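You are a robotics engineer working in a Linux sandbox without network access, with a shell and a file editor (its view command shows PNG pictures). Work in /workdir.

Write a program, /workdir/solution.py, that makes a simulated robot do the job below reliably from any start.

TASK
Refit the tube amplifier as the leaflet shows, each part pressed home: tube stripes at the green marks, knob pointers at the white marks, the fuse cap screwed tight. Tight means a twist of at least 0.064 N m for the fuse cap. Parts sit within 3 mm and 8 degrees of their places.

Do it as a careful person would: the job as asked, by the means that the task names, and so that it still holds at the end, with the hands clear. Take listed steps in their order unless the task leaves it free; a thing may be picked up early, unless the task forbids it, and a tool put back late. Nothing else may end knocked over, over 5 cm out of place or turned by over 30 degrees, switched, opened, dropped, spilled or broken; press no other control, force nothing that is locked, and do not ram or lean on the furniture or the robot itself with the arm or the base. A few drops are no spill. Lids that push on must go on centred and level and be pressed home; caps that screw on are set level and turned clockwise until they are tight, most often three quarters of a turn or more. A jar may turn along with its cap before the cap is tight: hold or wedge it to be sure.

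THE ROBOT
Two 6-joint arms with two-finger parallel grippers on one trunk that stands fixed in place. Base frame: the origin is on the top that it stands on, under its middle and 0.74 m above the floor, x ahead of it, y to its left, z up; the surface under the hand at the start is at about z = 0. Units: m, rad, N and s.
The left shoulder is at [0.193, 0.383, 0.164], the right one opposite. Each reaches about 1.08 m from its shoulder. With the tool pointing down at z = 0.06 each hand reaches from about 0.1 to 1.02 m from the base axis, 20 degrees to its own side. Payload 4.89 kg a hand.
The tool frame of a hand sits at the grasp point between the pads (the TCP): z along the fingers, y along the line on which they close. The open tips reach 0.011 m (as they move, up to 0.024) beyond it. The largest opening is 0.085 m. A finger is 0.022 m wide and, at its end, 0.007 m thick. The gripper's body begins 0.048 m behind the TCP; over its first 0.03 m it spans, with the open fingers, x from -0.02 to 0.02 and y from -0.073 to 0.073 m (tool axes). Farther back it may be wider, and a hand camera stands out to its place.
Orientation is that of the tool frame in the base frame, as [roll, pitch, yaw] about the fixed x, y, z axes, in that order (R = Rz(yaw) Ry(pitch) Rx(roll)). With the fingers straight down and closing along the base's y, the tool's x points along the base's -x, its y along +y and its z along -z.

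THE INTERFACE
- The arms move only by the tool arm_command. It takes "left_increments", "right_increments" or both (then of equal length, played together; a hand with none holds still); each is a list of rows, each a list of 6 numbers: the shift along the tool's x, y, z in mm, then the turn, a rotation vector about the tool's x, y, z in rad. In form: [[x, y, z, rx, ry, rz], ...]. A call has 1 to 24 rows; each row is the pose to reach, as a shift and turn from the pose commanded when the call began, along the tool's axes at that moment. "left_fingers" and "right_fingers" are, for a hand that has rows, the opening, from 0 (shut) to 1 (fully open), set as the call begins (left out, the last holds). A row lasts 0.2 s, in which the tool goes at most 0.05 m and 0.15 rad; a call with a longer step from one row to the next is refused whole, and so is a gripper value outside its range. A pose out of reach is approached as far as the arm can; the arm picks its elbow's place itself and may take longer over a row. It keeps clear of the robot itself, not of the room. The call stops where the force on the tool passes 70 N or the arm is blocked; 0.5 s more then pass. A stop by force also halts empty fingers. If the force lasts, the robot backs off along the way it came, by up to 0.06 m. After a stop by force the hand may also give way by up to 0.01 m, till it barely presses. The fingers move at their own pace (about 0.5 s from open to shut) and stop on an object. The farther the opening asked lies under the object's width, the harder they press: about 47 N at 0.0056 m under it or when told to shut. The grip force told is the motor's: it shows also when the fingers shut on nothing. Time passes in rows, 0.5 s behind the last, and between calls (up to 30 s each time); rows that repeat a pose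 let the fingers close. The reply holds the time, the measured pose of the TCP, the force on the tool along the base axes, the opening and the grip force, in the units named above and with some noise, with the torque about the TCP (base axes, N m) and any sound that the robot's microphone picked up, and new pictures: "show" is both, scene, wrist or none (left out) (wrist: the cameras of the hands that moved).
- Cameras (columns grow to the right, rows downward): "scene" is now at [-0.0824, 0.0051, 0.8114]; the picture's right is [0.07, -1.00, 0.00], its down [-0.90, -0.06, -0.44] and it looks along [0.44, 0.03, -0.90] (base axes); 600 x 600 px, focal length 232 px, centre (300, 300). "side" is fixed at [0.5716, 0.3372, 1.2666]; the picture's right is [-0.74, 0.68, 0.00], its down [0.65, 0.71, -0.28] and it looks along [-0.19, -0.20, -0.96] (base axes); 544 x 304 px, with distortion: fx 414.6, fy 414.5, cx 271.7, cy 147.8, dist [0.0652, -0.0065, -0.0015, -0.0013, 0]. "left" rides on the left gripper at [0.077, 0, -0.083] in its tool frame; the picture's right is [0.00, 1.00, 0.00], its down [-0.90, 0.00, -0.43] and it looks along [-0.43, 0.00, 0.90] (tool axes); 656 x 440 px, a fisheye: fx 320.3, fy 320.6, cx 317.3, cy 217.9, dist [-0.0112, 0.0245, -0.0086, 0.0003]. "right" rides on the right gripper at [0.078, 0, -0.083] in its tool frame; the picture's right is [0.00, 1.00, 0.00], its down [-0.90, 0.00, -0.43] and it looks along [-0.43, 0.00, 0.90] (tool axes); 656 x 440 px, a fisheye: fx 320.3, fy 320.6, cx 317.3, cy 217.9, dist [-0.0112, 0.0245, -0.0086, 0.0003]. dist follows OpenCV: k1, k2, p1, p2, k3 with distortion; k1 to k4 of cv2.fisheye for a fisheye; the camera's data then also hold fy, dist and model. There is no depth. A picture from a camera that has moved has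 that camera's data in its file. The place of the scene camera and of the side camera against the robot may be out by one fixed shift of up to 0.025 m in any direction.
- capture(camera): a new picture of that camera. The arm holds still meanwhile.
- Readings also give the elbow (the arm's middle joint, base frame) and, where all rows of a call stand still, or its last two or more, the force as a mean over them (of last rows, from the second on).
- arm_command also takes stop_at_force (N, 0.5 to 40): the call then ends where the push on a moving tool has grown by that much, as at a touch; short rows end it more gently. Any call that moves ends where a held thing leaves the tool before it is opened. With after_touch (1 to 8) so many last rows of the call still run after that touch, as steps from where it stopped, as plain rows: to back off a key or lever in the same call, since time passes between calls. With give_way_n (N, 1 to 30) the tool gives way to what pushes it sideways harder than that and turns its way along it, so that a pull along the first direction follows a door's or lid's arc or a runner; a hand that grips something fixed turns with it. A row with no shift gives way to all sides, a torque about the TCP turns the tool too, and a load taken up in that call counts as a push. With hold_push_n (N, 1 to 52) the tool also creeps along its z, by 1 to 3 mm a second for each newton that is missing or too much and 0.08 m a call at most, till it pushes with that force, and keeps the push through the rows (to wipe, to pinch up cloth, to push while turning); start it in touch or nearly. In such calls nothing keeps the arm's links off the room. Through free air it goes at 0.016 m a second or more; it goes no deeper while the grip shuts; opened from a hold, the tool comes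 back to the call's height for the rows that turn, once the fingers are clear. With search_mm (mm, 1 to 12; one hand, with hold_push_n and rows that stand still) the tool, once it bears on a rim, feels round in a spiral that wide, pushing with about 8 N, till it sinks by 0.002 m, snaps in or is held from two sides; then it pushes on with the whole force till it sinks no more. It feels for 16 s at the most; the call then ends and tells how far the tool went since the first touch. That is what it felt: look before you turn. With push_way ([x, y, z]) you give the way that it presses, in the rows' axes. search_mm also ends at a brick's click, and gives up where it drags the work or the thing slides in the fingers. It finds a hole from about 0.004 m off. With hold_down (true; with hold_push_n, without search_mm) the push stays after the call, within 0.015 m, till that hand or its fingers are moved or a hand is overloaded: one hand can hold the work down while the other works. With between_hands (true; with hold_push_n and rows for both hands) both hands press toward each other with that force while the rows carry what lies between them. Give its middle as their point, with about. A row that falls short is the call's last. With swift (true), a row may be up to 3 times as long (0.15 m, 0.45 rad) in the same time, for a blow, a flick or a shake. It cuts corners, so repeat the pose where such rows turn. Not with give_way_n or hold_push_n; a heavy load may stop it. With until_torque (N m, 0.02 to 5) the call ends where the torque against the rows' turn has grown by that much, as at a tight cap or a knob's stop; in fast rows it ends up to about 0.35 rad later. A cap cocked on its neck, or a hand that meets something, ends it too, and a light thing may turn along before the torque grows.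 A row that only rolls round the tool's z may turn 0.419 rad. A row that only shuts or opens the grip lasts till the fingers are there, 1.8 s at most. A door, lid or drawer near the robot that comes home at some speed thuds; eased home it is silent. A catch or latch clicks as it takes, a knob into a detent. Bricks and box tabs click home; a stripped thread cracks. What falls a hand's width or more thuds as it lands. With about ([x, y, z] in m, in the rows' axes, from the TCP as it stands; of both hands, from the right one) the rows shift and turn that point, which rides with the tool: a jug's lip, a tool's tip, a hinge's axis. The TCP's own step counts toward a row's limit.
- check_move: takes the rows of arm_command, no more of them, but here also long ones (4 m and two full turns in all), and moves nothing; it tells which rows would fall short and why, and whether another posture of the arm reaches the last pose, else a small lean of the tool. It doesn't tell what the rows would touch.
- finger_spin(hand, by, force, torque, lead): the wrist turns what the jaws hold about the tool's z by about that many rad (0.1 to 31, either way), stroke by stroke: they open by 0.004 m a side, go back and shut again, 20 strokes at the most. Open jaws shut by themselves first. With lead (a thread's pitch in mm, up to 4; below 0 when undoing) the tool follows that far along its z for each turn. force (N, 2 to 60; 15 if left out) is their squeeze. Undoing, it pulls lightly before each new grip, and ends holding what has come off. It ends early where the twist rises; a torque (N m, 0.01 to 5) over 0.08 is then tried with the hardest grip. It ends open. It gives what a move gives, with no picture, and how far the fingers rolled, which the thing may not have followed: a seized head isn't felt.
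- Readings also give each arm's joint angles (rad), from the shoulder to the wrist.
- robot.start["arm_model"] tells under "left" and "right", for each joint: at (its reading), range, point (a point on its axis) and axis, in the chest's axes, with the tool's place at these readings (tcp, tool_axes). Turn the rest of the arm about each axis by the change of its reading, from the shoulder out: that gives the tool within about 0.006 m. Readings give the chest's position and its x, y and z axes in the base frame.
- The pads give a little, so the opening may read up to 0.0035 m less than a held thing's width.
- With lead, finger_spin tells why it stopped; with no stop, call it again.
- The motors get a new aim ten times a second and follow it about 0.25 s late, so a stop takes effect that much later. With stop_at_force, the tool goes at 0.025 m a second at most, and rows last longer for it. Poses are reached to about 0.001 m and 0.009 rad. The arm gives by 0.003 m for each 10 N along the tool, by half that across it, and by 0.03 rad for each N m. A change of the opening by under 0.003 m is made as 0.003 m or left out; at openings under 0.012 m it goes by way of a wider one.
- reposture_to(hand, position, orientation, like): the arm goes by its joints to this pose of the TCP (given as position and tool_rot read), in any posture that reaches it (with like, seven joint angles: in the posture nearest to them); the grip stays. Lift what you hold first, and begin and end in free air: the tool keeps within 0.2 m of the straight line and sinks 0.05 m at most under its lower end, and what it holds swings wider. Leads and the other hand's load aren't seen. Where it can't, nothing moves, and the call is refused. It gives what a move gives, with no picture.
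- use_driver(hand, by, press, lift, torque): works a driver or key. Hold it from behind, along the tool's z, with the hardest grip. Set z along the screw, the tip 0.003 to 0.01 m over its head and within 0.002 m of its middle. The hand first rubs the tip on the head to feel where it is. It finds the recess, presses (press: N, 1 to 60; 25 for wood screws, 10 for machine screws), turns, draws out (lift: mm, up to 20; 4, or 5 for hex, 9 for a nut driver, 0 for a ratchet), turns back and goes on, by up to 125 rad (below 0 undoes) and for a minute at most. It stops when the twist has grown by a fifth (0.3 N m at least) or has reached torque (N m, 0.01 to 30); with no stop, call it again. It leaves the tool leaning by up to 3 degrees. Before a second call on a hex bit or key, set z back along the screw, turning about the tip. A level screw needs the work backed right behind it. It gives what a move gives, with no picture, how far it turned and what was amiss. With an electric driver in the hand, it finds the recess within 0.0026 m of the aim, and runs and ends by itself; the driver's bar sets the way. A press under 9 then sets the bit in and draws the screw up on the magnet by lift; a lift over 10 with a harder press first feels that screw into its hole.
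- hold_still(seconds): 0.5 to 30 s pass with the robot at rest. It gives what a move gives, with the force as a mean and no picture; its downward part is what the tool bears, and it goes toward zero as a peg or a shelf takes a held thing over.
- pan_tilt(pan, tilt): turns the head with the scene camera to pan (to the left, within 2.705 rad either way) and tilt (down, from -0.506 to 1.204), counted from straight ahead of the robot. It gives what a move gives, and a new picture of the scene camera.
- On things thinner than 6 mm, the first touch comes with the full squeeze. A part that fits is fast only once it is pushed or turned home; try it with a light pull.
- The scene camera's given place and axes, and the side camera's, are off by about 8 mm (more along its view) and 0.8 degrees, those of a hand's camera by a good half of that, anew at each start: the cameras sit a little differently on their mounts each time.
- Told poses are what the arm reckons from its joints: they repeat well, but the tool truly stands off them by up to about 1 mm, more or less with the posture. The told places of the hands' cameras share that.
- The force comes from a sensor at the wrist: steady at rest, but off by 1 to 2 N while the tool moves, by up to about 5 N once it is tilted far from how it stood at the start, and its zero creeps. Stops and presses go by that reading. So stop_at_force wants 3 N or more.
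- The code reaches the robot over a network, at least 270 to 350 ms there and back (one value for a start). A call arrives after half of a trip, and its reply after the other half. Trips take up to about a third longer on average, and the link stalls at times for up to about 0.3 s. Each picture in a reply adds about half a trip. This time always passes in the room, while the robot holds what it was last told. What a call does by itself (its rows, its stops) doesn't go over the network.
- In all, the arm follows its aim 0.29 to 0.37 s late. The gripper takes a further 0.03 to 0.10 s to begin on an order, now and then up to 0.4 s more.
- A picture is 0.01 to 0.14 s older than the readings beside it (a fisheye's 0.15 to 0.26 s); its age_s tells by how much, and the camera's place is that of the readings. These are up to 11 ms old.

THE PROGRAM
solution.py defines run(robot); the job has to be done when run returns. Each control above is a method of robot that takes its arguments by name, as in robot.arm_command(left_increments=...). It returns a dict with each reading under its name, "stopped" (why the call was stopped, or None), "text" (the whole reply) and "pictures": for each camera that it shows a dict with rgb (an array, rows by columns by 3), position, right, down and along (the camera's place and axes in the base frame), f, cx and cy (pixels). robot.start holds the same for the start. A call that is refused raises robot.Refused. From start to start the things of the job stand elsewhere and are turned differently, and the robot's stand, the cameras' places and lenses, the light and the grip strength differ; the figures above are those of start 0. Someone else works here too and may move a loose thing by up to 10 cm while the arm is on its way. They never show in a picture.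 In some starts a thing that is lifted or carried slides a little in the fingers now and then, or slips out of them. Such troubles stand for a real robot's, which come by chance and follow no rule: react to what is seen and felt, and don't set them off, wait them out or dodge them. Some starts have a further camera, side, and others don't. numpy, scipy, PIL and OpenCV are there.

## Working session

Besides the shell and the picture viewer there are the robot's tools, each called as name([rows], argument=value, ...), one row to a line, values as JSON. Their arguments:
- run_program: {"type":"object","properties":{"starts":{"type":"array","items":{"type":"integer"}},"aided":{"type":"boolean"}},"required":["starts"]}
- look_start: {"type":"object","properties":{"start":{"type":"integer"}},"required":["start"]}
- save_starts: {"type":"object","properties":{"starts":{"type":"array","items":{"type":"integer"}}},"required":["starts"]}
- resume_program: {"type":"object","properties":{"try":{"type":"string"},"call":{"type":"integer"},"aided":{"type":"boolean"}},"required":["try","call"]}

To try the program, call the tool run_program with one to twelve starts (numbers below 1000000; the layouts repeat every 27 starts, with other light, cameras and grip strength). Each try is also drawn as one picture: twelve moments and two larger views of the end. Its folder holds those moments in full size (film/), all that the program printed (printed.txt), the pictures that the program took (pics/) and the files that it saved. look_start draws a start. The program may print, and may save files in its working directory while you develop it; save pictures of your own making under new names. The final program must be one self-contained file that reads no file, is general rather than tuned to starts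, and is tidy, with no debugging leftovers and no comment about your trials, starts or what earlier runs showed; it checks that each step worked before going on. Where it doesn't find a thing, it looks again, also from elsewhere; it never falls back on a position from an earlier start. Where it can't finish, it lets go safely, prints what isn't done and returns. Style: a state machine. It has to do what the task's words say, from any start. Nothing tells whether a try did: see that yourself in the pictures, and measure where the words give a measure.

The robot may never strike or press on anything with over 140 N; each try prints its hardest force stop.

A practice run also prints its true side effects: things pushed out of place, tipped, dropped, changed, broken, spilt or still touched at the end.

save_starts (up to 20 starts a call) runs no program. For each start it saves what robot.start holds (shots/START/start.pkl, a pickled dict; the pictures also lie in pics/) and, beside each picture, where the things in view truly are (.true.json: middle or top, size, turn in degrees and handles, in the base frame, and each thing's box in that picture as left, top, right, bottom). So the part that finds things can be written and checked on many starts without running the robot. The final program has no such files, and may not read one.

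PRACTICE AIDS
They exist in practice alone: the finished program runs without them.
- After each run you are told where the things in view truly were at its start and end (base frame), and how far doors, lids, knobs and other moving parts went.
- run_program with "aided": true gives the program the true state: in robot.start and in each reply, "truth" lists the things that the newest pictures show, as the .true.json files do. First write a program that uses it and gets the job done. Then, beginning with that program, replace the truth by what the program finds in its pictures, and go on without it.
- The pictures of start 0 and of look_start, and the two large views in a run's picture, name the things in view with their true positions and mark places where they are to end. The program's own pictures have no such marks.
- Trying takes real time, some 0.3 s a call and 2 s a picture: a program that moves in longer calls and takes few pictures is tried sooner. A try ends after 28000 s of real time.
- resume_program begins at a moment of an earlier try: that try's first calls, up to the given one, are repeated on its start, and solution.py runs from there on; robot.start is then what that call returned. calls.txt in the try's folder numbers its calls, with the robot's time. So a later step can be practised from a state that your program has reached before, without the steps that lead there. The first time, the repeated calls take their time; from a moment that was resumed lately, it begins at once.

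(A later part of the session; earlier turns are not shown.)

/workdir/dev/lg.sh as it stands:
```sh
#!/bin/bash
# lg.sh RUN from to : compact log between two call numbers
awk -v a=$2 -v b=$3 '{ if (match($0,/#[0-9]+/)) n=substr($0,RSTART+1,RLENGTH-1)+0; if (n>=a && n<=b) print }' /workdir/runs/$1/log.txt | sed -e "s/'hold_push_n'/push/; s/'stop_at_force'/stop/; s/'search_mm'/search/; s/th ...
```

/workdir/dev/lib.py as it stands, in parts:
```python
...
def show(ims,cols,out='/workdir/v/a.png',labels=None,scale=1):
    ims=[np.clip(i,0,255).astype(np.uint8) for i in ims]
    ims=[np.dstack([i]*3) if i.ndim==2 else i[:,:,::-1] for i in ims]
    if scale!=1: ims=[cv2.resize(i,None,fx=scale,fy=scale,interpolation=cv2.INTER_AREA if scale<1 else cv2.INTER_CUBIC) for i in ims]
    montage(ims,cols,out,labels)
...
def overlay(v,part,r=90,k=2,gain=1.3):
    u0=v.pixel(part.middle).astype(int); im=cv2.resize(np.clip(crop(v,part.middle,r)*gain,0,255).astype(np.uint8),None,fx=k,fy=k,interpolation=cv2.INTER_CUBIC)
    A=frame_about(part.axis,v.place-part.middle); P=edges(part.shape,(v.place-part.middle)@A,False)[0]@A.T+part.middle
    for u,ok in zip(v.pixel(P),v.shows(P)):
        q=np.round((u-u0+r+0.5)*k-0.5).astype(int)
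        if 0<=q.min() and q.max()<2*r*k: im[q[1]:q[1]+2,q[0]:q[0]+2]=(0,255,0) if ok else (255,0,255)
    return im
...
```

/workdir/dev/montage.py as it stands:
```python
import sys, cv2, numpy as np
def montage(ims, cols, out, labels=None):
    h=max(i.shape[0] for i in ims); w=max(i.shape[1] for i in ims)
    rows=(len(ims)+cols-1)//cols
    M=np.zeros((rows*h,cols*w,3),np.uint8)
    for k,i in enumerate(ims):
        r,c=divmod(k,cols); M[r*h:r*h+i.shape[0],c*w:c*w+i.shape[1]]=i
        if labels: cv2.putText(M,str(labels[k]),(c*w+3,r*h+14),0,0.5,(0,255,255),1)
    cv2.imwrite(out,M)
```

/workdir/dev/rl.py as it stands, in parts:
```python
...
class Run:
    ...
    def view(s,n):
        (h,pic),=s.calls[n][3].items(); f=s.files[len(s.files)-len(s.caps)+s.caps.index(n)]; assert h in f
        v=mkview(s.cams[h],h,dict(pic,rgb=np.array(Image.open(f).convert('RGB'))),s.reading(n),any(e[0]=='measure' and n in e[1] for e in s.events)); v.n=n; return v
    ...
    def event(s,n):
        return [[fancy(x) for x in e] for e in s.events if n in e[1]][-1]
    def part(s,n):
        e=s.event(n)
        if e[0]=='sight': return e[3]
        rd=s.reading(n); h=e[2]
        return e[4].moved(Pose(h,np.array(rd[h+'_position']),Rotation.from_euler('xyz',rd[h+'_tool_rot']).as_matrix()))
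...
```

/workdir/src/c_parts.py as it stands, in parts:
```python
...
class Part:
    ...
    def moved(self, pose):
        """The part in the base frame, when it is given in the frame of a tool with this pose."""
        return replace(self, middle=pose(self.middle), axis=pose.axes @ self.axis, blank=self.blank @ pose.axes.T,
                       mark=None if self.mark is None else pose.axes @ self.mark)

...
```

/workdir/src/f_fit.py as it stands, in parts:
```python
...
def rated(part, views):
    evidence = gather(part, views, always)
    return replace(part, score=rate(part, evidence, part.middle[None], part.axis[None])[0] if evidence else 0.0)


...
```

```bash
cd /workdir && cat > dev/ms.py <<'E'
import re,sys,glob,numpy as np
for d in sys.argv[1:]:
  for f in sorted(glob.glob(f'/workdir/runs/{d}/log.txt')):
    st=''
    for l in open(f):
        m=re.match(r'#\d+ t\d+ cpu\d+ (\w+) (.*)',l)
        if m: st=m.group(1)+' '+m.group(2)[:9]
        if ' measure ' in l:
            d_=np.array(re.search(r' d\((.*?)\)',l).group(1).split(),float); e=re.search(r'err\((.*?)\)',l); e=np.array(e.group(1).split(),float) if e else np.zeros(3)
            if np.linalg.norm(d_)>2.3 or np.linalg.norm(e)>2: print(f.split('/')[-2][4:],st,re.sub(r'mark\[.*?\] ','',l.strip()))
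E
python dev/ms.py '019*'
```

```text
start11 PASS_OVER red tube  #390 measure l foot(17.0 -0.5 17.5) d(-4.7 -0.5 6.9) ax(-987.8 -0.5 -155.8) s0.27 world24.8 | err(0.5 -0.3 0.3) yaw145.0 tilt47
start11 ASSESS fuse cap  #589 measure r foot(-4.0 -0.3 43.0) d(-4.9 -0.3 7.5) ax(-6.1 1.5 -1000.0) s0.28
start11 ALIGN knob 17 #786 measure l foot(4.0 0.3 37.4) d(-2.0 0.0 7.8) ax(-359.8 7.1 -933.0) s0.40 world0.9 | err(5.2 0.3 -8.0) yaw-90.0 tilt0
start12 PASS_OVER red tube  #413 measure r foot(23.1 -0.2 5.6) d(1.1 -0.2 -0.4) ax(-1000.0 -0.0 -6.1) s0.26 | err(0.5 -2.2 -0.1) yaw-24.0 tilt45
start12 ASSESS knob 17 #902 measure r foot(0.6 0.4 29.6) d(0.3 0.4 -0.0) ax(2.1 -0.5 -1000.0) s0.20 world78.2 | err(-1.0 -1.8 -0.2) yaw-11.0 tilt0
start13 PASS_OVER black tub #206 measure l foot(42.9 -0.1 5.4) d(1.0 -0.1 0.2) ax(-1000.0 -0.0 5.4) s0.32 world-7.5 | err(0.3 1.7 -1.1) yaw74.0 tilt46
start13 ASSESS red tube  #344 measure l foot(-23.9 0.5 63.8) d(-0.6 0.5 -0.2) ax(345.6 5.9 -938.4) s0.28 world-178.2 | err(1.3 1.1 -1.3) yaw-94.0 tilt3
start13 ASSESS red tube  #423 measure l foot(-1.2 0.1 67.9) d(-0.1 0.1 -0.4) ax(5.1 6.8 -1000.0) s0.40 world172.8 | err(-0.7 2.0 0.5) yaw-106.0 tilt46
start13 ALIGN shield ca #461 measure l foot(-0.3 -0.3 81.5) d(0.2 -0.3 4.3) ax(-145.7 16.5 -989.2) s0.30 c2.76 | err(6.0 1.2 -3.9) yaw0.0 tilt1
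start13 ASSESS fuse cap  #575 measure r foot(-4.1 0.5 42.7) d(-4.4 0.5 7.2) ax(-35.3 0.3 -999.4) s0.44
start2 PASS_OVER black tub #191 measure r foot(43.5 -0.3 6.1) d(1.4 -0.3 0.1) ax(-999.8 0.0 -21.0) s0.33 | err(0.1 -1.9 -0.8) yaw-22.0 tilt45
start2 PASS_OVER red tube  #310 measure r foot(24.1 -0.1 6.5) d(1.9 -0.1 -0.2) ax(-1000.0 -0.0 -8.9) s0.27 | err(-0.7 -1.9 -0.8) yaw62.0 tilt45
start2 ALIGN shield ca #601 measure l foot(-0.7 0.5 76.8) d(0.2 0.1 -0.1) ax(17.7 5.5 -999.8) s0.28 c3.28 | err(-0.2 1.7 1.1) yaw0.0 tilt0
start2 ASSESS fuse cap  #702 measure r foot(-4.5 0.1 43.0) d(-4.3 0.1 7.3) ax(-29.3 -1.0 -999.6) s0.41
start2 ASSESS knob 15 #817 measure l foot(5.7 0.7 31.1) d(5.8 0.7 0.5) ax(-145.3 3.2 -989.4) s0.49 world103.8 | err(-0.9 0.2 -0.4) yaw14.0 tilt0
start3 PASS_OVER shield ca #375 measure l foot(26.5 -0.1 8.2) d(-1.3 -0.1 1.9) ax(-1000.0 -0.0 -8.7) s0.31 c1.67 | err(-0.3 -0.2 1.1) yaw90.0 tilt43
start3 ASSESS shield ca #453 measure l foot(-0.8 0.0 78.9) d(0.3 0.0 1.5) ax(-131.9 8.3 -991.2) s0.33 c1.39 | err(0.0 -4.0 2.8) yaw-90.0 tilt44
start3 ALIGN shield ca #459 measure l foot(-0.5 0.1 78.9) d(0.3 0.1 0.0) ax(-128.7 11.6 -991.6) s0.26 c1.00 | err(4.7 0.9 0.1) yaw0.0 tilt8
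start4 PASS_OVER black tub #303 measure r foot(40.8 1.1 13.3) d(-0.9 1.1 1.9) ax(-996.6 0.0 -82.2) s0.38 world167.3 | err(-1.0 -1.3 1.2) yaw-107.0 tilt46
```

```bash
cd /workdir && cat src/f_fit.py
```

```text
# ---------------------------------------------------------------- fitting a part's shape to pictures

TWO_ENDED = ("capacitor", "shield can")
FOOT_BLUENESS, HOLE_CONTRAST, STRIPE_CONTRAST, POINTER_CONTRAST = 0.48, 0.5, 0.3, 0.15
EDGE_WEIGHT, SLIDE_MARGIN = 0.3, 0.05
# Shifts along the tool's x, y and z and turns about its x and y: those that a grip leaves open, and those of a slide.
GRIP_DOUBT = np.array([1 * MM, 0.3 * MM, 0.6 * MM, 0.004, 0.008])
SLIDE_SPREAD = np.array([3 * MM, 0.3 * MM, 3 * MM, 0.004, 0.06])


def spun(vectors, angles):
    """Vectors of the xz plane, turned about z."""
    return vectors[..., :1] * level(angles) + vectors[..., 2:] * Z


def unhidden(shape, points, viewer):
    """Which points of a shape's skin the shape itself doesn't hide; all in the shape's own axes."""
    towards = points[:, None] + unit(viewer - points)[:, None] * np.arange(4, 60, 4)[:, None] * MM
    return (np.hypot(towards[..., 0], towards[..., 1]) > shape.radius_at(towards[..., 2]) - 1.5 * MM).all(1)


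def edges(shape, viewer, crisp):
    """The edges of a shape as seen from a point of its xz plane: places, the ways out across them, the colours inside.

    The crisp ones leave out the glass, take in what has no colour of its own, and follow the rims more closely."""
    corners, slopes, normals = shape.corners, shape.slopes, shape.normals
    paints, found = [None if colour == ("glass" if crisp else "mirror") else colour for colour in shape.colours], []
    for k, colour in enumerate(paints):
        count = int((shape.heights[k + 1] - shape.heights[k]) / (3 * MM))
        if colour and count:
            stations = np.linspace(corners[k], corners[k + 1], 2 * count + 1)[1::2]
            cosine = (stations[:, 0] - normals[k, 2] / normals[k, 0] * (viewer[2] - stations[:, 2])) / (viewer[0] + 1e-9)
            stations, angles = stations[np.abs(cosine) < 1], np.arccos(cosine[np.abs(cosine) < 1])
            for side in (angles, -angles):
                found += [(p, n, colour) for p, n in zip(spun(stations, side), spun(normals[k], side))]
        if k and shape.radii[k] > 0:
            before = paints[k - 1]
            angles = np.linspace(0, 2 * np.pi, max(12, int(shape.radii[k] * (6 if crisp else 2) / MM)), endpoint=False)
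            rim = spun(corners[k], angles)
            rays = unit(viewer - rim)
            lower, upper = ((spun(normals[j], angles) * rays).sum(-1) > 0.03 for j in (k - 1, k))
            across = unit(np.cross(level(angles + np.pi / 2), rays))
            for inside, shown, outward in ((before, lower & ~(upper & (before == colour)), slopes[k - 1]),
                                           (colour, upper & ~(lower & bool(before)), -slopes[k])):
                ways = across * np.sign((across * spun(outward, angles)).sum(-1, keepdims=True))
                found += [(p, n, inside) for p, n in zip(rim[shown], ways[shown]) if inside]
    points, ways, colours = (np.array(column) for column in zip(*found))
    seen = unhidden(shape, points, viewer)
    return points[seen], ways[seen], colours[seen]


def spots(shape, viewer):
    """Places on the faces of a shape that have its telling colour and are turned to the viewer."""
    angles = np.linspace(0, 2 * np.pi, 12, endpoint=False)
    found = [np.zeros((0, 3))]
    for k in np.flatnonzero(np.array(shape.colours) == shape.telling):
        for share in (0.45, 0.75):
            ring = spun(shape.corners[k] + share * (shape.corners[k + 1] - shape.corners[k]), angles)
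            found.append(ring[(spun(shape.normals[k], angles) * unit(viewer - ring)).sum(-1) > 0.25])
    points = np.vstack(found)
    return points[unhidden(shape, points, viewer)]


class Evidence:
    """How well one view bears out poses of a part that lie near its present one."""

    def __init__(self, view, part, in_sight, crisp=False):
        axes = frame_about(part.axis, view.place - part.middle)
        viewer = (view.place - part.middle) @ axes
        visible = lambda local: view.shows(part.middle + local @ axes.T) & in_sight(part.middle + local @ axes.T, view.place)
        points, ways, colours = edges(part.shape, viewer, crisp)
        seen, faces = visible(points), spots(part.shape, viewer)
        self.view, self.points, self.colours = view, points[seen] @ axes.T, colours[seen]
        self.telling, self.spots = part.shape.telling, faces[visible(faces)] @ axes.T
        places = part.middle + self.points
        self.ways = unit(view.pixel(places + 0.1 * MM * ways[seen] @ axes.T) - view.pixel(places))
        self.pixel_size = np.linalg.norm(part.middle - view.place) / view.focal[0]
        self.share = seen.mean()
        self.weight = self.share * (MM / self.pixel_size) ** 2

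    def edge_scores(self, middles, turns, blur):
        """Each edge counts for its contrast, and for having the right colour inside and not outside."""
        view = self.view
        pixels = view.pixel(middles[:, None] + self.points @ turns)
        total = 0.0
        for reach in (max(1.0, 0.4 * blur / self.pixel_size), max(2.0, blur / self.pixel_size)):
            inside, outside = pixels - reach * self.ways, pixels + reach * self.ways
            contrast = np.linalg.norm((view.read(view.tint, inside) - view.read(view.tint, outside)) / (0.12, 0.12, 0.4), axis=-1)
            total = total + (contrast / (1 + contrast)).sum(1)
            for colour in set(self.colours):
                image, chosen = view.likeness(colour), self.colours == colour
                total = total + (view.read(image, inside[:, chosen]) - 0.8 * view.read(image, outside[:, chosen])).sum(1)
        return total / (4 * len(self.points))

    def spot_likeness(self, middles, turns):
        return self.view.sample(self.view.likeness(self.telling), middles[:, None] + self.spots @ turns)

    def nearest_edges(self, points):
        """Where the picture's steepest slopes lie next to the edges at these points, and from 0 to 1 how clear they are."""
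        pixels, steps = self.view.pixel(points), np.arange(-4.5, 4.6, 0.5)
        lines = pixels[:, None] + steps[:, None] * self.ways[:, None]
        colours = np.mean([self.view.read(self.view.rgb, lines + side * self.ways[:, None, ::-1] * (1, -1)) for side in (-1, 0, 1)], 0)
        slopes = np.linalg.norm(colours[:, 3:] - colours[:, :-3], axis=-1) / (colours.mean((1, 2))[:, None] + 0.1)
        steps = steps[3:] - 0.75
        best = np.clip((slopes * np.exp(-steps ** 2 / 8)).argmax(1), 1, len(steps) - 2)
        before, top, after = (slopes[np.arange(len(best)), best + k] for k in (-1, 0, 1))
        found = steps[best] + np.clip(0.25 * (before - after) / np.minimum(before - 2 * top + after, -1e-6), -0.5, 0.5)
        return pixels + found[:, None] * self.ways, top ** 2 / (top ** 2 + 0.2 ** 2)


def always(points, eye):
    return np.ones(len(points), bool)


def narrow_down(score, offsets, spread, rounds, count=120):
    """Sample offsets around these, keep the best and sample again more narrowly.  Returns them, the spread and the score."""
    random = np.random.default_rng(rounds)
    for _ in range(rounds):
        trials = offsets + random.normal(size=(count, len(offsets))) @ spread.T
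        scores = score(trials)
        best = np.argsort(-scores)[:count // 8]
        offsets = trials[best].mean(0)
        spread = np.linalg.cholesky(np.cov(trials[best].T) + 0.12 * spread @ spread.T)
    return offsets, spread, float(scores[best].mean())


def rate(part, evidence, middles, axes):
    """How well the evidence about a part bears out these poses near its own."""
    turns = Rotation.from_rotvec(np.cross(axes, part.axis)).as_matrix()
    blur = min(np.linalg.norm(middles.std(0)), 0.7 * part.shape.radius)
    edge_score = np.average([e.edge_scores(middles, turns, blur) for e in evidence], 0, [e.weight for e in evidence])
    likeness = np.hstack([e.spot_likeness(middles, turns) for e in evidence])
    return edge_score + 0.15 * (likeness - 0.5).sum(1) / (likeness.shape[1] + 1)


def gather(part, views, in_sight, crisp=False):
    """The evidence of the views that show a part best."""
    return sorted((e for e in (Evidence(view, part, in_sight, crisp) for view in views) if e.share > 0.2), key=lambda e: -e.weight)[:4]


def fit(part, views, freedom, spread, doubt, in_sight=always, stages=(2, 3, 4)):
    """The pose of a part that agrees best with the views.

    freedom gives middles and axes for rows of offsets from a part's pose, spread is how widely to sample these
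    at first, and doubt the offsets that cost a hundredth of the score."""
    def score(trials):
        return rate(part, evidence, *freedom(start, trials)) - 0.01 * ((trials / doubt) ** 2).sum(1)

    start, offsets, spread = part, np.zeros(len(spread)), np.diag(np.array(spread, float))
    views = [view for view in views if view.shows(np.array([part.at(0.0), part.middle, part.at(part.shape.length)])).any()]
    views = sorted(views, key=lambda view: np.linalg.norm(view.place - part.middle))[:6]
    for rounds in stages:
        evidence = gather(part, views, in_sight)
        if not evidence:
            return replace(part, score=0.0)
        offsets, spread, best = narrow_down(score, offsets, spread, rounds)
        (middle,), (axis,) = freedom(start, offsets[None])
        part, views = replace(part, middle=middle, axis=axis, score=best), [e.view for e in evidence]
    return part


def polish(part, views, freedom, doubt, in_sight=always):
    """A part, moved till its edges lie on those of the pictures to a fraction of a pixel.

    Its offsets are doubted as they grow beyond the given sizes."""
    def places(offsets):
        (middle,), (axis,) = freedom(part, offsets[None])
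        return [middle + e.points @ turn(np.cross(axis, part.axis), 1.0) for e in evidence]

    def errors(offsets):
        misses = np.concatenate([((e.view.pixel(points) - pixels) * e.ways).sum(1) for e, points, pixels in zip(evidence, places(offsets), found)])
        return np.r_[np.sign(misses) * np.sqrt(EDGE_WEIGHT * np.concatenate(clear) * np.log1p((misses / 0.5) ** 2)), offsets / doubt]

    offsets, evidence = np.zeros(len(doubt)), gather(part, views, in_sight, crisp=True)
    for _ in range(4 if evidence else 0):
        found, clear = zip(*[e.nearest_edges(points) for e, points in zip(evidence, places(offsets))])
        offsets = least_squares(errors, offsets, x_scale=doubt, max_nfev=8).x
    (middle,), (axis,) = freedom(part, offsets[None])
    return replace(part, middle=middle, axis=axis)


def rated(part, views):
    evidence = gather(part, views, always)
    return replace(part, score=rate(part, evidence, part.middle[None], part.axis[None])[0] if evidence else 0.0)


def resting(part, offsets):
    """The poses of a part that lies or leans on a level floor, for shifts along x and y and changes of its heading and rise."""
    rise = np.arcsin(part.axis[2])
    rises = rise + offsets[:, 3]
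    axes = level(heading(part.axis) + offsets[:, 2]) * np.cos(rises[:, None]) + Z * np.sin(rises[:, None])
    return part.middle + np.c_[offsets[:, :2], part.shape.support(rises) - part.shape.support(rise)], axes


def upright(part, offsets):
    """The poses of a standing part, for shifts along x and y."""
    return part.middle + np.c_[offsets, np.zeros(len(offsets))], np.tile(part.axis, (len(offsets), 1))


def fit_resting(part, views, reach, in_sight=always, lean=0.01):
    return fit(part, views, resting, (reach, reach, 25 * reach, lean), (0.03, 0.03, 1.0, 3 * lean), in_sight)


def fit_upright(part, views, reach, in_sight=always):
    return fit(part, views, upright, (reach, reach), (3 * reach, 3 * reach), in_sight)


def fit_held(part, tool, views):
    """Fit a part between the pads of a tool with these axes.

    It is taken to sit nearly as it was gripped, unless the pictures agree much better with another pose."""
    def between_pads(part, offsets):
        return part.middle + offsets[:, :3] @ tool.T, Rotation.from_rotvec(offsets[:, 3:] @ tool.T[:2]).apply(part.axis)

    kept = rated(polish(part, views, between_pads, GRIP_DOUBT), views)
    if part.kind == "fuse":
        return kept
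    rough = [fit(part, views, between_pads, reach * SLIDE_SPREAD, 4 * SLIDE_SPREAD, stages=(3, 4, 5)) for reach in (0.5, 1.5)]
    slid = rated(polish(max(rough, key=lambda found: found.score), views, between_pads, SLIDE_SPREAD), views)
    moved = max(np.linalg.norm(slid.at(height) - kept.at(height)) for height in (0.0, part.shape.length))
    return slid if moved > 2.5 * MM and slid.score > kept.score + SLIDE_MARGIN else kept


def fit_plate(views, colour, corners, frame, reach, swing):
    """The frame in which a flat four-cornered face of this colour stands, and how well its edges show."""
    corners, share = np.array(corners) * MM, np.linspace(0.05, 0.95, 10)[:, None]
    sides = np.roll(corners, -1, 0) - corners
    edge = np.vstack([corner + share * side for corner, side in zip(corners, sides)])
    inward = np.repeat(unit(np.roll(sides, -1, 0)), len(share), 0)

    def score(trials):
        blur = np.clip(1.5 * trials[:, :2].std(0).max(), 2 * MM, 0.08)
        turns = Rotation.from_rotvec((frame.angle + trials[:, 2:]) * Z).as_matrix().transpose(0, 2, 1)
        total, seen = 0.0, 0.0
        for depth in (blur, 0.4 * blur):
            inside, outside = (frame.origin + (trials * (1, 1, 0))[:, None] + (edge + d * inward) @ turns for d in (depth, -depth))
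            for view in views:
                a, b, image = view.pixel(inside), view.pixel(outside), view.likeness(colour)
                both = view.read(view.open_pixels, a) * view.read(view.open_pixels, b)
                total, seen = total + (both * (view.read(image, a) - view.read(image, b))).sum(1), seen + both.sum(1)
        return total / (seen.max() + 1)

    views = sorted(views, key=lambda view: -view.shows(frame(edge)).sum())[:8]
    offsets, _, best = narrow_down(score, np.zeros(3), np.diag([reach, reach, swing]), 11, 200)
    return Frame(frame.origin + offsets * (1, 1, 0), frame.angle + offsets[2]), best


def read_stripe(part, view, in_sight):
    """A tube with what this view shows of its white stripe.

    Where the base mirrors the lamps overhead it tells nothing, since a glint looks much like a stripe."""
    shape, axes = part.shape, frame_about(part.axis, view.place - part.middle)
    angles, base = np.radians(np.arange(-120, 121)), shape.colours.index("glass")
    line = np.linspace(shape.corners[base - 1] + 2.5 * MM * Z, shape.corners[base] - 2.5 * MM * Z, 8)
    points, sides = part.middle + spun(line[:, None], angles) @ axes.T, level(angles) @ axes.T
    rays = unit(view.place - points)
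    slant = (sides * rays).sum(-1)
    seen = view.shows(points) & in_sight(points.reshape(-1, 3), view.place).reshape(8, -1)
    seen &= (slant > 0.12) & (2 * slant * sides[:, 2] - rays[..., 2] < 0.3)
    light = np.ma.masked_array(view.sample(view.tint, points)[..., 1:].sum(-1), ~seen | (seen.sum(0) < 3))
    profile = np.ma.median(light, 0).filled(np.nan)
    mean = np.convolve(profile, np.ones(9) / 9, "same")
    rise = mean[20:-20] - np.maximum(mean[4:-36], mean[36:-4])
    if not (rise > STRIPE_CONTRAST).any():
        blank = sides[20:-20][np.isfinite(rise)][5:-5:5]
        refuted = part.mark is not None and (blank @ part.mark > 0.97).sum() > 4
        return replace(part, mark=None if refuted else part.mark, blank=np.vstack([part.blank, blank]))
    best = 20 + np.nanargmax(rise)
    window = slice(best - 16, best + 17)
    excess = np.nan_to_num(profile[window] - mean[best] + 0.7 * np.nanmax(rise)).clip(1e-9)
    return replace(part, mark=axes @ level(np.average(angles[window], weights=excess)))


def read_pointer(part, view):
    """A knob with the direction of the dark bar on its top."""
    def darkness(angle):
        way = axes @ level(angle)
        strip = grid(part.at(part.shape.length) + 5.5 * MM * way, np.cross(part.axis, way), way, 5 * MM, 3.5 * MM, step)
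        light = ndimage.gaussian_filter(view.sample(view.tint, strip)[..., 2], 1.5)
        return np.minimum(light[:, :-20], light[:, 20:]) - light[:, 10:-10]

    axes, step = frame_about(part.axis), 0.2 * MM
    angle = max(np.radians(np.arange(0, 360, 6)), key=lambda angle: darkness(angle).mean(0).max())
    for _ in range(2):
        dark = darkness(angle)
        if dark.mean(0).max() < POINTER_CONTRAST:
            return part
        weights = (dark - 0.5 * dark.max(1, keepdims=True)).clip(1e-9)
        middles = weights @ np.arange(dark.shape[1]) / weights.sum(1)
        angle += np.arctan(np.polyfit(np.arange(len(dark)), middles, 1, w=dark.max(1).clip(1e-3))[0])
    return replace(part, mark=axes @ level(angle))


def topness(kind, view, end, axes):
    """From 1 where an end looks like a top to -1 where it looks like a foot.

    The top of a can has a small hole and its foot is wide open; only the foot of a capacitor is blue."""
    circle = level(np.linspace(0, 2 * np.pi, 24, endpoint=False)) @ axes.T
    if kind == "capacitor":
        return np.tanh(5 * (FOOT_BLUENESS - np.median(view.sample(view.tint, end + 4 * MM * circle) @ (-1, 1, -0.3))))
    middles = end + np.array(list(product(np.arange(-3, 3.1, 0.5), np.arange(-1, 1.1, 0.5)))) @ axes.T[:2] * MM
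    rings = view.sample(view.tint, middles[:, None, None] + np.array([2.5, 5.8, 9.8, 13])[:, None, None] * MM * circle)
    inner, rim, outer = np.median(np.linalg.norm(np.diff(rings, axis=1) / (0.1, 0.1, 0.3), axis=-1), -1).T
    return np.tanh(2 * ((rim - (inner + outer) / 2).max() - HOLE_CONTRAST))


def read_end(part, view, in_sight):
    """A can or capacitor with what this view shows of its nearer end, its axis reversed if the views so far call for it."""
    side = np.sign((view.place - part.middle) @ part.axis)
    end, axes = part.middle + side * part.shape.length / 2 * part.axis, frame_about(part.axis, view.place - part.middle)
    slant, face = unit(view.place - end) @ part.axis, end + 7 * MM * np.vstack([axes.T[:2], -axes.T[:2]])
    if side * slant < 0.3 or not (view.shows(face) & in_sight(face, view.place)).all():
        return part
    part = replace(part, certainty=part.certainty + slant * topness(part.kind, view, end, axes))
    return part if part.certainty >= 0 else part.reversed()


def read_details(part, view, in_sight=always):
    """The part with what this view shows of its stripe, its pointer or its ends."""
    if part.kind in TUBES:
        return read_stripe(part, view, in_sight)
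    if part.kind in TWO_ENDED:
        return read_end(part, view, in_sight)
    return read_pointer(part, view) if part.kind == "knob" else part
```

```bash
cd /workdir && dev/lg.sh 019_start2 805 832 200; echo; dev/lg.sh 019_start11 583 600 200;  echo; dev/lg.sh 019_start3 440 470 200; cat dev/rl.py
```

```text
 #806 sight r True d(0.8 0.1 0.0) s0.53 ax0.0 mark104.9 z0.00 | err(-1.5 -0.6 -0.7) yaw15.0 tilt0
#806 t2101 PICK knob 15
 #811 sight l True d(0.1 6.0 0.0) s0.41 ax0.0 mark105.9 z0.00 | err(-1.4 5.4 -0.7) yaw15.0 tilt0
#811 t2120 PICK knob 15
 #813 sight l True d(-0.2 -0.2 0.0) s0.41 ax0.0 mark103.1 z0.00 | err(-1.6 5.2 -0.7) yaw15.0 tilt0
#816 t2129 ASSESS knob 15
 #817 measure l foot(5.7 0.7 31.1) d(5.8 0.7 0.5) ax(-145.3 3.2 -989.4) s0.49 mark[-0.98  0.14  0.14] world103.8 | err(-0.9 0.2 -0.4) yaw14.0 tilt0
#817 t2129 ALIGN knob 15
 locate n4 d(0.7 1.6 0.0) a-0.02
 locate n3 d(-0.1 0.8 0.0) a-0.02
 #822 measure l foot(5.6 0.8 30.5) d(-0.0 0.0 -0.6) ax(-146.7 2.8 -989.2) s0.38 mark[-0.99  0.08  0.15] world-3.7 | err(0.8 1.2 -0.6) yaw-93.0 tilt8
#822 t2141 ENTER knob 15
 #824 l {stop: 5} (256.4 74.5 94.4) F[0.8, -0.9, -0.1] Tz0.06 w22.0 ['touch']
 depth 9.7
#824 t2147 PRESS knob 15
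 #825 l {push: 25} (257.4 74.3 90.7) F[-0.4, 3.4, 17.2] Tz0.05 w22.0 []
 #826 l {push: 35} (257.6 74.3 89.6) F[-2.7, 6.4, 34.5] Tz0.32 w22.0 ['heard: snap']
 depth 14.5
#826 t2150 RELEASE knob 15
#828 t2155 CHOOSE knob 16
#828 t2155 INSPECT knob 16 (164.9 -224.4 9.3)
 #830 sight l True d(2.3 0.8 0.0) s0.49 ax0.0 mark-23.7 z0.00 | err(0.2 0.4 -0.7) yaw-113.0 tilt0
#830 t2178 PICK knob 16
 #832 sight l True d(0.1 0.1 0.0) s0.53 ax0.0 mark-22.9 z0.00 | err(0.3 0.5 -0.7) yaw-113.0 tilt0

 #583 sight r True d(-0.9 -0.3 0.0) s0.43 ax0.0
#583 t1547 PICK fuse cap 14
 #585 sight r True d(0.0 -0.1 0.0) s0.49 ax0.0
#588 t1556 ASSESS fuse cap 14
 #589 measure r foot(-4.0 -0.3 43.0) d(-4.9 -0.3 7.5) ax(-6.1 1.5 -1000.0) s0.28
#589 t1556 ALIGN fuse cap 14
 locate n4 d(0.1 0.3 0.0) a-0.03
 locate n1 d(-0.2 -0.3 0.0) a-0.03
 #595 measure r foot(-4.6 -0.2 42.7) d(-0.6 0.1 -0.3) ax(-8.0 1.1 -1000.0) s0.37
#595 t1570 ENTER fuse cap 14
 #597 r {stop: 5} (303.3 -99.9 110.2) F[1.0, 0.0, 0.5] Tz0.04 w20.8 ['touch']
 depth 9.5
#597 t1577 PRESS fuse cap 14
 depth 9.5
#597 t1577 SCREW fuse cap 14
 #598 r {push: 4, 'until_torque': 0.12} (301.2 -99.7 110.0) F[1.4, 0.7, 0.8] Tz0.01 w20.8 ['stopped in row 8 (right hand): the torque grew by the amount asked; the commanded pose is now the measured o

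#442 t1138 ASSESS shield can 12
#442 t1138 PASS_OVER shield can 12
 #447 measure r foot(27.2 0.3 7.6) d(-0.8 0.3 1.1) ax(-1000.0 0.0 -5.5) s0.33 c1.65 | err(-0.3 0.2 0.6) yaw-90.0 tilt44
#452 t1163 ASSESS shield can 12
 #453 measure l foot(-0.8 0.0 78.9) d(0.3 0.0 1.5) ax(-131.9 8.3 -991.2) s0.33 c1.39 | err(0.0 -4.0 2.8) yaw-90.0 tilt44
#453 t1163 ALIGN shield can 12
 locate n4 d(0.2 -0.2 0.0) a0.03
 locate n4 d(-0.5 0.1 0.0) a0.10
 #459 measure l foot(-0.5 0.1 78.9) d(0.3 0.1 0.0) ax(-128.7 11.6 -991.6) s0.26 c1.00 | err(4.7 0.9 0.1) yaw0.0 tilt8
#459 t1179 ENTER shield can 12
 #462 l {stop: 5} (294.0 -83.3 150.3) F[3.3, -0.1, 0.5] Tz-0.01 w38.1 ['touch']
 depth -0.9
#462 t1187 PRESS shield can 12
 #463 l {push: 14} (294.7 -83.3 149.0) F[5.2, 0.6, 11.5] Tz-0.03 w38.1 []
 #464 l {push: 14, search: 3} (296.6 -82.2 136.2) F[0.7, 0.5, 3.2] Tz-0.01 w38.1 ['went: [0.0018, 0.0014, -0.0128]', 'stopped in row 3 (left hand): it sank and bears again, or is held from two sides; 
 #465 l {push: 25} (297.4 -82.2 135.1) F[0.5, 4.7, 23.8] Tz-0.03 w38.1 []
 #466 l {push: 35} (300.2 -81.9 133.6) F[8.5, 6.4, 31.5] Tz-0.04 w38.1 ['heard: snap']
 depth 15.8
#466 t1197 RELEASE shield can 12
#468 t1202 CHOOSE fuse 13
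#468 t1202 INSPECT fuse 13 (219.7 245.6 20.0)
"""helpers for the folders of dev runs"""
from lib import *
_src=open('/workdir/dev/hook.py').read(); exec(_src[_src.index('def plain'):_src.index('TNAME')])
from PIL import Image
class Run:
    def __init__(s,name):
        s.dir=glob.glob(f'/workdir/runs/{name}')[0]; D=pickle.load(open(s.dir+'/dev.pkl','rb')); s.calls,s.snaps,s.events=D['calls'],D['snaps'],D['events']
        s.cams=fancy(s.snaps[-1][2]['cameras']); s.first=min(s.calls)
        s.caps=[n for n,c in sorted(s.calls.items()) if c[3]]
        s.files=sorted((f for f in glob.glob(s.dir+'/pics/*.png') if not os.path.basename(f).startswith('000')),key=lambda f:int(os.path.basename(f).split('_')[0]))
    def reading(s,n):
        return next(s.calls[k][2] for k in range(n,s.first-1,-1) if k in s.calls and 'clock' in s.calls[k][2])
    def view(s,n):
        (h,pic),=s.calls[n][3].items(); f=s.files[len(s.files)-len(s.caps)+s.caps.index(n)]; assert h in f
        v=mkview(s.cams[h],h,dict(pic,rgb=np.array(Image.open(f).convert('RGB'))),s.reading(n),any(e[0]=='measure' and n in e[1] for e in s.events)); v.n=n; return v
    def snap(s,n):
        return fancy([x for x in s.snaps if x[0]<=n][-1][2])
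    def bench(s,n):
        b=Bench(None); b.__dict__.update(s.snap(n)['bench']); return b
    def event(s,n):
        return [[fancy(x) for x in e] for e in s.events if n in e[1]][-1]
    def part(s,n):
        e=s.event(n)
        if e[0]=='sight': return e[3]
        rd=s.reading(n); h=e[2]
        return e[4].moved(Pose(h,np.array(rd[h+'_position']),Rotation.from_euler('xyz',rd[h+'_tool_rot']).as_matrix()))
    def truth(s,n): return s.calls[n][2].get('truth',[])
if __name__=='__main__':
    R=Run(sys.argv[1]); mode=sys.argv[2]; ns=[int(a) for a in sys.argv[3:]]
    if mode=='full': show([R.view(n).rgb for n in ns],2 if len(ns)<5 else 3,labels=[str(n) for n in ns],scale=1 if len(ns)<5 else 0.75)
    else: show([overlay(R.view(n),R.part(n),r=int(mode),k=max(1,200//int(mode))) for n in ns],4,labels=[str(n) for n in ns])
```

```bash
cd /workdir/dev && cat t27.py t26.py; cat lib.py | head -80
```

```text
from rl import *
from t24 import TN
# kinematic-only chain of loads, scored against the truth
def P(R,n,h):
    rd=R.reading(n); return Pose(h,np.array(rd[h+'_position']),Rotation.from_euler('xyz',rd[h+'_tool_rot']).as_matrix(),rd[h+'_grip_width'])
def flat(l): return replace(l,middle=l.middle*(1,0,1),axis=unit(l.axis*(1,0,1)))
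def chain(run):
    R=Run(run); grips=[n for n,c in sorted(R.calls.items()) if c[0]=='arm_command' and 0.0 in (c[1].get('left_fingers'),c[1].get('right_fingers'))]
    state=lambda n:[x for x in R.snaps if x[0]<n][-1][1]
    ev=sorted([(n,'g',None) for n in grips]+[(e[1][-1],e[0],[fancy(x) for x in e]) for e in R.events],key=lambda x:x[0]); load=None; out=[]
    for n,k,e in ev:
        if k=='sight': part=e[3]
        elif k=='g':
            h='left' if 'left_fingers' in R.calls[n][1] else 'right'
            if state(n)=='PICK': load=flat(part.relative(P(R,n,h))); hand=h; hops=0; ok=True
            elif state(n)=='PASS_OVER': load=flat(load.moved(P(R,n,hand)).relative(P(R,n,h))); hand=h; hops+=1
        else:
            if state(n)=='ASSESS' and [x for x in R.snaps if x[0]<n][-2][1]=='RECOVER': ok=False
            if ok: out.append((R,n,e,state(n),hand,hops,load,P(R,n,hand)))
    return out
if __name__=='__main__':
  for run in sys.argv[1].split(','):
    for R,n,e,st,hand,hops,load,pose in chain(run):
        p=load.moved(pose); T=[t for t in R.truth(n) if TN[p.kind] in t['name']+' ' and np.linalg.norm(t['centre']-p.middle)<0.012]
        if T and hops<2 and st=='ALIGN': t=T[0]; print(run[-1],n,p.kind[:8],hand[0],hops,((p.middle-t['centre'])@pose.axes*1000).round(1),'tilt',round(np.degrees(np.arccos(p.axis[2])),1),t['tilt'],'lean',(p.axis@pose.axes*57.3)[:2].round(1))
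from rl import *
from t24 import TN
from t27 import chain
import lib
from multiprocessing import Pool
# held fits from the truth + noise, scored against the truth
def cases(runs,per=6):
    C=[]
    for run in runs:
        seen={}
        for R,n,e,st,hand,hops,load,pose in chain(run):
            p=load.moved(pose); T=[t for t in R.truth(n) if TN[p.kind] in t['name']+' ' and np.linalg.norm(t['centre']-p.middle)<0.006]
            if not T or hops>1 or (T[0]['tilt']>100): continue
            key=(p.kind,st,hangs(load)); seen[key]=seen.get(key,0)+1
            if seen[key]<=2: C.append((run,n,st+('h' if hangs(load) else 's'),[R.view(k) for k in e[1]],p,T[0],pose))
    return C
def one(k):
    run,n,st,V,p,t,pose=C[k]; rnd=np.random.default_rng(k); out=[]
    good=replace(p,middle=np.array(t['centre'],float))
    for size in (0,1):
        o=rnd.normal(size=5)*(0.8*MM,0.2*MM,0.6*MM,0.003,0.01)
        if size: o[[0,2,4]]+=rnd.choice([-1,1],3)*rnd.uniform(0,1,3)*(4*MM,8*MM,0.12)
        start=replace(good,middle=good.middle+pose.axes@o[:3],axis=Rotation.from_rotvec(o[3:]@pose.axes.T[:2]).apply(good.axis))
        lib.SLIDE_MARGIN=1; a,_=fit_held(start,pose.axes,V); lib.SLIDE_MARGIN=-1; b,_=fit_held(start,pose.axes,V)
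        f=lambda q:np.r_[(q.middle-good.middle)@pose.axes*1000,np.degrees(np.cross(good.axis,q.axis)@pose.axes[:,1]),q.score]
        out.append((f(a),f(b)))
    return p.kind,st,out,run,n
if __name__=='__main__':
    C=cases(sys.argv[1].split(',')); res=Pool(2).map(one,range(len(C)),1); pickle.dump(res,open('cache/t26.pkl','wb')); E={}
    for kind,st,out,*_ in res: E.setdefault((kind,st),[]).append(np.array(out))
    for k,e in sorted(E.items()):
        e=np.array(e); print(f'{k[0]:11s}{k[1]:11s}{len(e):3d} kept',e[:,0,0,:4].mean(0).round(1),e[:,0,0,:4].std(0).round(1),f's{e[:,0,0,4].mean():.2f} gain max {(e[:,0,1,4]-e[:,0,0,4]).max():.2f} | slid',np.median(np.abs(e[:,1,1,[0,2,3]]),0).round(1),np.abs(e[:,1,1,[0,2,3]]).max(0).round(1),'gain',np.sort(e[:,1,1,4]-e[:,1,0,4])[[0,len(e)//2]].round(2))
    for kind,st,out,run,n in res:
        a,b=out[0]
        if b[4]-a[4]>0.03 and (np.abs(b[:3]-a[:3]).max()>2 or abs(b[3]-a[3])>3): print('FP',kind,st,run[-1],n,a.round(2),b.round(2))
import glob,pickle,json,os,sys,time
sys.path.insert(0,'/workdir/dev')
from montage import montage
for _f in sorted(glob.glob('/workdir/src/*.py')): exec(compile(open(_f).read(),_f,'exec'))
def truth(s):
    T={}
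    for f in glob.glob(f'/workdir/shots/{s%27}/pics/*.true.json'):
        for t in json.load(open(f))['things']: T[(t['name'],tuple(t['centre']))]=t
    return list(T.values())
def show(ims,cols,out='/workdir/v/a.png',labels=None,scale=1):
    ims=[np.clip(i,0,255).astype(np.uint8) for i in ims]
    ims=[np.dstack([i]*3) if i.ndim==2 else i[:,:,::-1] for i in ims]
    if scale!=1: ims=[cv2.resize(i,None,fx=scale,fy=scale,interpolation=cv2.INTER_AREA if scale<1 else cv2.INTER_CUBIC) for i in ims]
    montage(ims,cols,out,labels)
def mkview(cam,hand,pic,rd,held=False):
    J={h:np.delete(rd[h+'_joint angles'],2) for h in HANDS}
    def P(h):
        if h+'_tool_rot' in rd: return Pose(h,np.array(rd[h+'_position'],float),Rotation.from_euler('xyz',rd[h+'_tool_rot']).as_matrix(),rd[h+'_grip_width'])
        p=poses_at(h,J[h])[0]; return replace(p,position=np.array(rd.get(h+'_position',p.position),float))
    B=P(hand).bodies()[:11]; B=B[10:] if held else B+P(other(hand)).bodies()+[x.skin() for x in POST+link_solids('left',J['left'])+link_solids('right',J['right'])]
    v=View(cam,pic,P(hand).position,B); v.hand=hand; v.rd=rd; v.pose=P(hand); return v
def scan(s):
    """calibrated survey views of layout s -> views, amp frame"""
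    if 1<=s<=4: raw=[(x[0],x[4],{x[0]+'_position':x[1],'left_joint angles':x[5],'right_joint angles':x[6]}) for x in pickle.load(open(f'/workdir/runs/007_start{s}/scan.pkl','rb'))]
    else: raw=[(x[1],x[2],x[3]) for x in pickle.load(open(f'/workdir/runs/01{2 if s<16 else 4}_start{s}/shots.pkl','rb'))]
    C=pickle.load(open(f'/workdir/dev/cache/cal{s}.pkl','rb')); cams={h:Camera(C[h][0]) for h in HANDS}
    V=[mkview(cams[h],h,pic,rd) for h,pic,rd in raw]
    for h in HANDS: cams[h].table_tint=table_tint([v for v in V if v.hand==h])
    return V,Frame(C['right'][1],C['right'][2]),cams
def shots(run,s):
    S=pickle.load(open(glob.glob(f'/workdir/runs/{run}*/shots.pkl')[0],'rb')); out=[]; cams=scan(s)[2]
    for t,h,pic,rd,m in S:
        cams[h].mount=m; v=mkview(cams[h],h,pic,rd); v.tag=t; out.append(v)
    return out
def crop(v,p,r=90,im=None):
    u=v.pixel(np.array(p,float)).astype(int); im=np.pad(v.rgb if im is None else im,((300,300),(300,300),(0,0))); return im[u[1]+300-r:u[1]+300+r,u[0]+300-r:u[0]+300+r]
def overlay(v,part,r=90,k=2,gain=1.3):
    u0=v.pixel(part.middle).astype(int); im=cv2.resize(np.clip(crop(v,part.middle,r)*gain,0,255).astype(np.uint8),None,fx=k,fy=k,interpolation=cv2.INTER_CUBIC)
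    A=frame_about(part.axis,v.place-part.middle); P=edges(part.shape,(v.place-part.middle)@A,False)[0]@A.T+part.middle
    for u,ok in zip(v.pixel(P),v.shows(P)):
        q=np.round((u-u0+r+0.5)*k-0.5).astype(int)
        if 0<=q.min() and q.max()<2*r*k: im[q[1]:q[1]+2,q[0]:q[0]+2]=(0,255,0) if ok else (255,0,255)
    return im
NAME={'brown based tube':'brown tube','black based tube':'black tube','red based tube':'red tube','blue capacitor':'capacitor','shield can':'shield can','pointer knob':'knob','cartridge fuse':'fuse'}
np.set_printoptions(suppress=True,linewidth=170)
def bench(s):
    a,r,l,P,t,u=pickle.load(open(f'/workdir/dev/cache/bench{s}.pkl','rb')); b=Bench(Frame(**a)); b.rack,b.leaflet,b.top,b.bare=Frame(**r),Frame(**l),t,u; b.loose=[Part(**p) for p in P]; return b
def nearest(V,p):
    return min([v for v in V if v.shows(np.array([p],float))[0]],key=lambda v:np.linalg.norm(v.place-p))
```

```bash
cd /workdir && cat src/c_parts.py; dev/lg.sh 019_start11 597 640 150
```

```text
# ---------------------------------------------------------------- the parts

class Shape:
    """A body of revolution with a colour that tells it from the others.

    Its outline runs from foot to top as (height, radius, colour from there on), in mm."""

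    def __init__(self, telling, outline):
        self.telling = telling
        self.length = outline[-1][0] * MM
        self.heights = np.array([row[0] for row in outline]) * MM - self.length / 2
        self.radii = np.array([row[1] for row in outline]) * MM
        self.colours = [row[2] for row in outline[:-1]]
        self.radius = self.radii.max()
        self.corners = np.stack([self.radii, 0 * self.radii, self.heights], -1)
        self.slopes = unit(np.diff(self.corners, axis=0))
        self.normals = np.cross(Y, self.slopes)

    def radius_at(self, height):
        return np.interp(height, self.heights, self.radii, left=0.0, right=0.0)

    def support(self, rise):
        """The height of the middle over what the part rests on, when its axis rises by this angle."""
        rise = np.asarray(rise)[..., None]
        return (self.radii * np.abs(np.cos(rise)) - self.heights * np.sin(rise)).max(-1)

    @property
    def resting_rise(self):
        rises = np.radians(np.arange(-10, 10, 0.25))
        return rises[np.argmin(self.support(rises))]


def tube(colour, base, glass, dome):
    pins = [(0, 0, None), (0, 4, None), (2, 10, None), (14, 10, colour), (14, base[1], colour)]
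    return Shape(colour, pins + [(*corner, "glass") for corner in [base] + glass] + [(*corner, "dome") for corner in dome] + [(dome[-1][0], 0, None)])


SHAPES = {
    "brown tube": tube("brown", (34, 16.4), [(35.3, 15.2), (66, 20.8), (76.5, 21.9), (94, 15.9)], [(107.9, 13.6), (115, 10.3), (117, 5)]),
    "black tube": tube("black", (30.5, 15.5), [(32, 15.1)], [(87.9, 14.7), (94.8, 11.2), (97.3, 5)]),
    "red tube": tube("red", (27.4, 14.3), [(28.6, 13.5)], [(63.6, 12.7), (69.4, 9.9), (71.3, 4.5)]),
    "capacitor": Shape("blue", [(0, 0, "blue"), (0, 13.4, "blue"), (1, 14.4, "blue"), (59, 14.4, "blue"), (60, 13.4, "blue"), (61.2, 11.5, None), (61.2, 0, None)]),
    "shield can": Shape("metal", [(0, 0, None), (0, 18.2, "metal"), (0, 19, "metal"), (76, 19, "metal"), (81.6, 17, "mirror"), (81.6, 7.8, None), (81.6, 0, None)]),
    "fuse": Shape("metal", [(0, 0, "metal"), (0, 3.0, "metal"), (32, 3.0, "metal"), (32, 0, None)]),
    "fuse cap": Shape("red", [(0, 0, "black"), (0, 10.4, "black"), (26.3, 10.4, "black"), (26.3, 5, "red"), (26.3, 0, None)]),
    "knob": Shape("cream", [(0, 0, "cream"), (0, 14.1, "cream"), (2, 14.1, "cream"), (3.5, 11.2, "cream"), (18.6, 10.7, "cream"), (18.6, 0, None)]),
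}


@dataclass(eq=False)
class Part:
    """A part with its middle and its axis from foot to top.

    mark is the way that its stripe or pointer faces, once seen; blank lists the ways in which it was not found;
    certainty sums up how clearly its ends were told apart."""
    kind: str
    middle: np.ndarray
    axis: np.ndarray
    mark: np.ndarray = None
    blank: np.ndarray = field(default_factory=lambda: np.zeros((0, 3)))
    certainty: float = 0.0
    score: float = 0.0

    @property
    def shape(self):
        return SHAPES[self.kind]

    def at(self, height):
        """The point of the axis at this height over the foot."""
        return self.middle + (height - self.shape.length / 2) * self.axis

    @property
    def is_upright(self):
        return self.axis[2] > 0.95

    @property
    def marked_side(self):
        """The way that the mark faces, or else the side that has been looked at least."""
        if self.mark is not None:
            return self.mark
        sides = level(np.radians(np.arange(0, 360, 10))) @ frame_about(self.axis).T
        return sides[np.exp(5 * sides @ self.blank.T).sum(1).argmin()]

    def reversed(self):
        return replace(self, axis=-self.axis, certainty=-self.certainty)

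    def moved(self, pose):
        """The part in the base frame, when it is given in the frame of a tool with this pose."""
        return replace(self, middle=pose(self.middle), axis=pose.axes @ self.axis, blank=self.blank @ pose.axes.T,
                       mark=None if self.mark is None else pose.axes @ self.mark)

    def relative(self, pose):
        """The part in the frame of a tool with this pose."""
        return self.moved(Pose(pose.hand, -pose.axes.T @ pose.position, pose.axes.T))

    def solids(self):
        s = self.shape
        return [Cylinder(self.middle + a * self.axis, self.middle + b * self.axis, max(r, t))
                for a, b, r, t in zip(s.heights, s.heights[1:], s.radii, s.radii[1:]) if b - a > 2.5 * MM]


def grip_width(load):
    """How wide the pads stand when they hold a part that lies so in the tool's frame."""
    heights = np.linspace(-0.5, 0.5, 60) * load.shape.length
    x, _, z = (load.middle + heights[:, None] * load.axis).T
    outside = np.maximum(np.abs(x) - 11 * MM, np.abs(z - 4.5 * MM) - 18 * MM)
    return 2 * load.shape.radius_at(heights[outside <= max(outside.min(), 0)]).max()
 #597 r {stop: 5} (303.3 -99.9 110.2) F[1.0, 0.0, 0.5] Tz0.04 w20.8 ['touch']
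 depth 9.5
#597 t1577 PRESS fuse cap 14
 depth 9.5
#597 t1577 SCREW fuse cap 14
 #598 r {push: 4, 'until_torque': 0.12} (301.2 -99.7 110.0) F[1.4, 0.7, 0.8] Tz0.01 w20.8 ['stopped in row 8 (right hand): the torque grew by the amou
 #612 r {push: 4, 'until_torque': 0.12} (303.7 -95.8 103.1) F[2.2, -0.4, 2.8] Tz0.02 w20.8 []
 #616 r {push: 4, 'until_torque': 0.12} (304.5 -95.5 103.2) F[3.3, -0.4, 5.0] Tz0.03 w20.4 []
 #620 r {push: 4, 'until_torque': 0.12} (304.6 -95.5 101.1) F[5.8, -0.3, 4.0] Tz0.03 w20.4 []
 #624 r {push: 4, 'until_torque': 0.12} (304.7 -95.3 101.4) F[8.8, -2.9, 3.6] Tz0.04 w20.4 []
 #628 r {push: 4, 'until_torque': 0.12} (304.1 -95.0 100.6) F[1.4, 0.1, 0.5] Tz-0.02 w20.8 ['stopped in row 4 (right hand): the torque grew by the amo
```

```bash
cd /workdir/dev && export OMP_NUM_THREADS=1 OPENBLAS_NUM_THREADS=1 && cat > t32.py <<'E'
from rl import *
ims=[];L=[]
for run,n,r in [('019_start11',589,70),('019_start11',786,70),('019_start13',461,100),('019_start3',453,100),('019_start2',811,50),('019_start2',817,70)]:
    R=Run(run); v=R.view(n); e=R.event(n); p=R.part(n)
    b=e[2] if e[0]=='sight' else e[3].moved(v.pose)
    for q,t in ((b,'prior'),(p,'fit')):
        im=overlay(v,q,r=r,k=2,gain=1.6); ims.append(cv2.resize(im,(320,320),interpolation=cv2.INTER_AREA if r>80 else cv2.INTER_CUBIC)); L.append(f'{run[9:]} {n} {t} {rated(q,[v]).score:.2f}')
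show(ims,4,labels=L)
E
python t32.py; python t27.py 019_start0,019_start2,019_start3,019_start4,019_start6,019_start11,019_start12,019_start13 > /tmp/t27.txt; wc -l /tmp/t27.txt; awk '{print}' /tmp/t27.txt | python -c "
import sys,re,numpy as np
for l in sys.stdin:
    e=np.array(re.search(r'\[(.*?)\]',l).group(1).split(),float); t=re.search(r'tilt (\S+) (\S+)',l)
    if np.abs(e).max()>1.8 or abs(float(t.group(1))-float(t.group(2)))>2: print(l.strip())"
```

```text
124 /tmp/t27.txt
2 601 shield c l 1 [0.1 1.  0.3] tilt 2.7 0 lean [-1.7 -0. ]
2 822 knob l 0 [-4.9  0.5  0.8] tilt 8.3 8 lean [-0. -0.]
3 387 shield c r 1 [-0.4 -0.2  0.4] tilt 2.2 0 lean [ 2.3 -0. ]
1 403 red tube r 1 [ 7.2 -0.1  3.4] tilt 3.2 2 lean [3. 0.]
```

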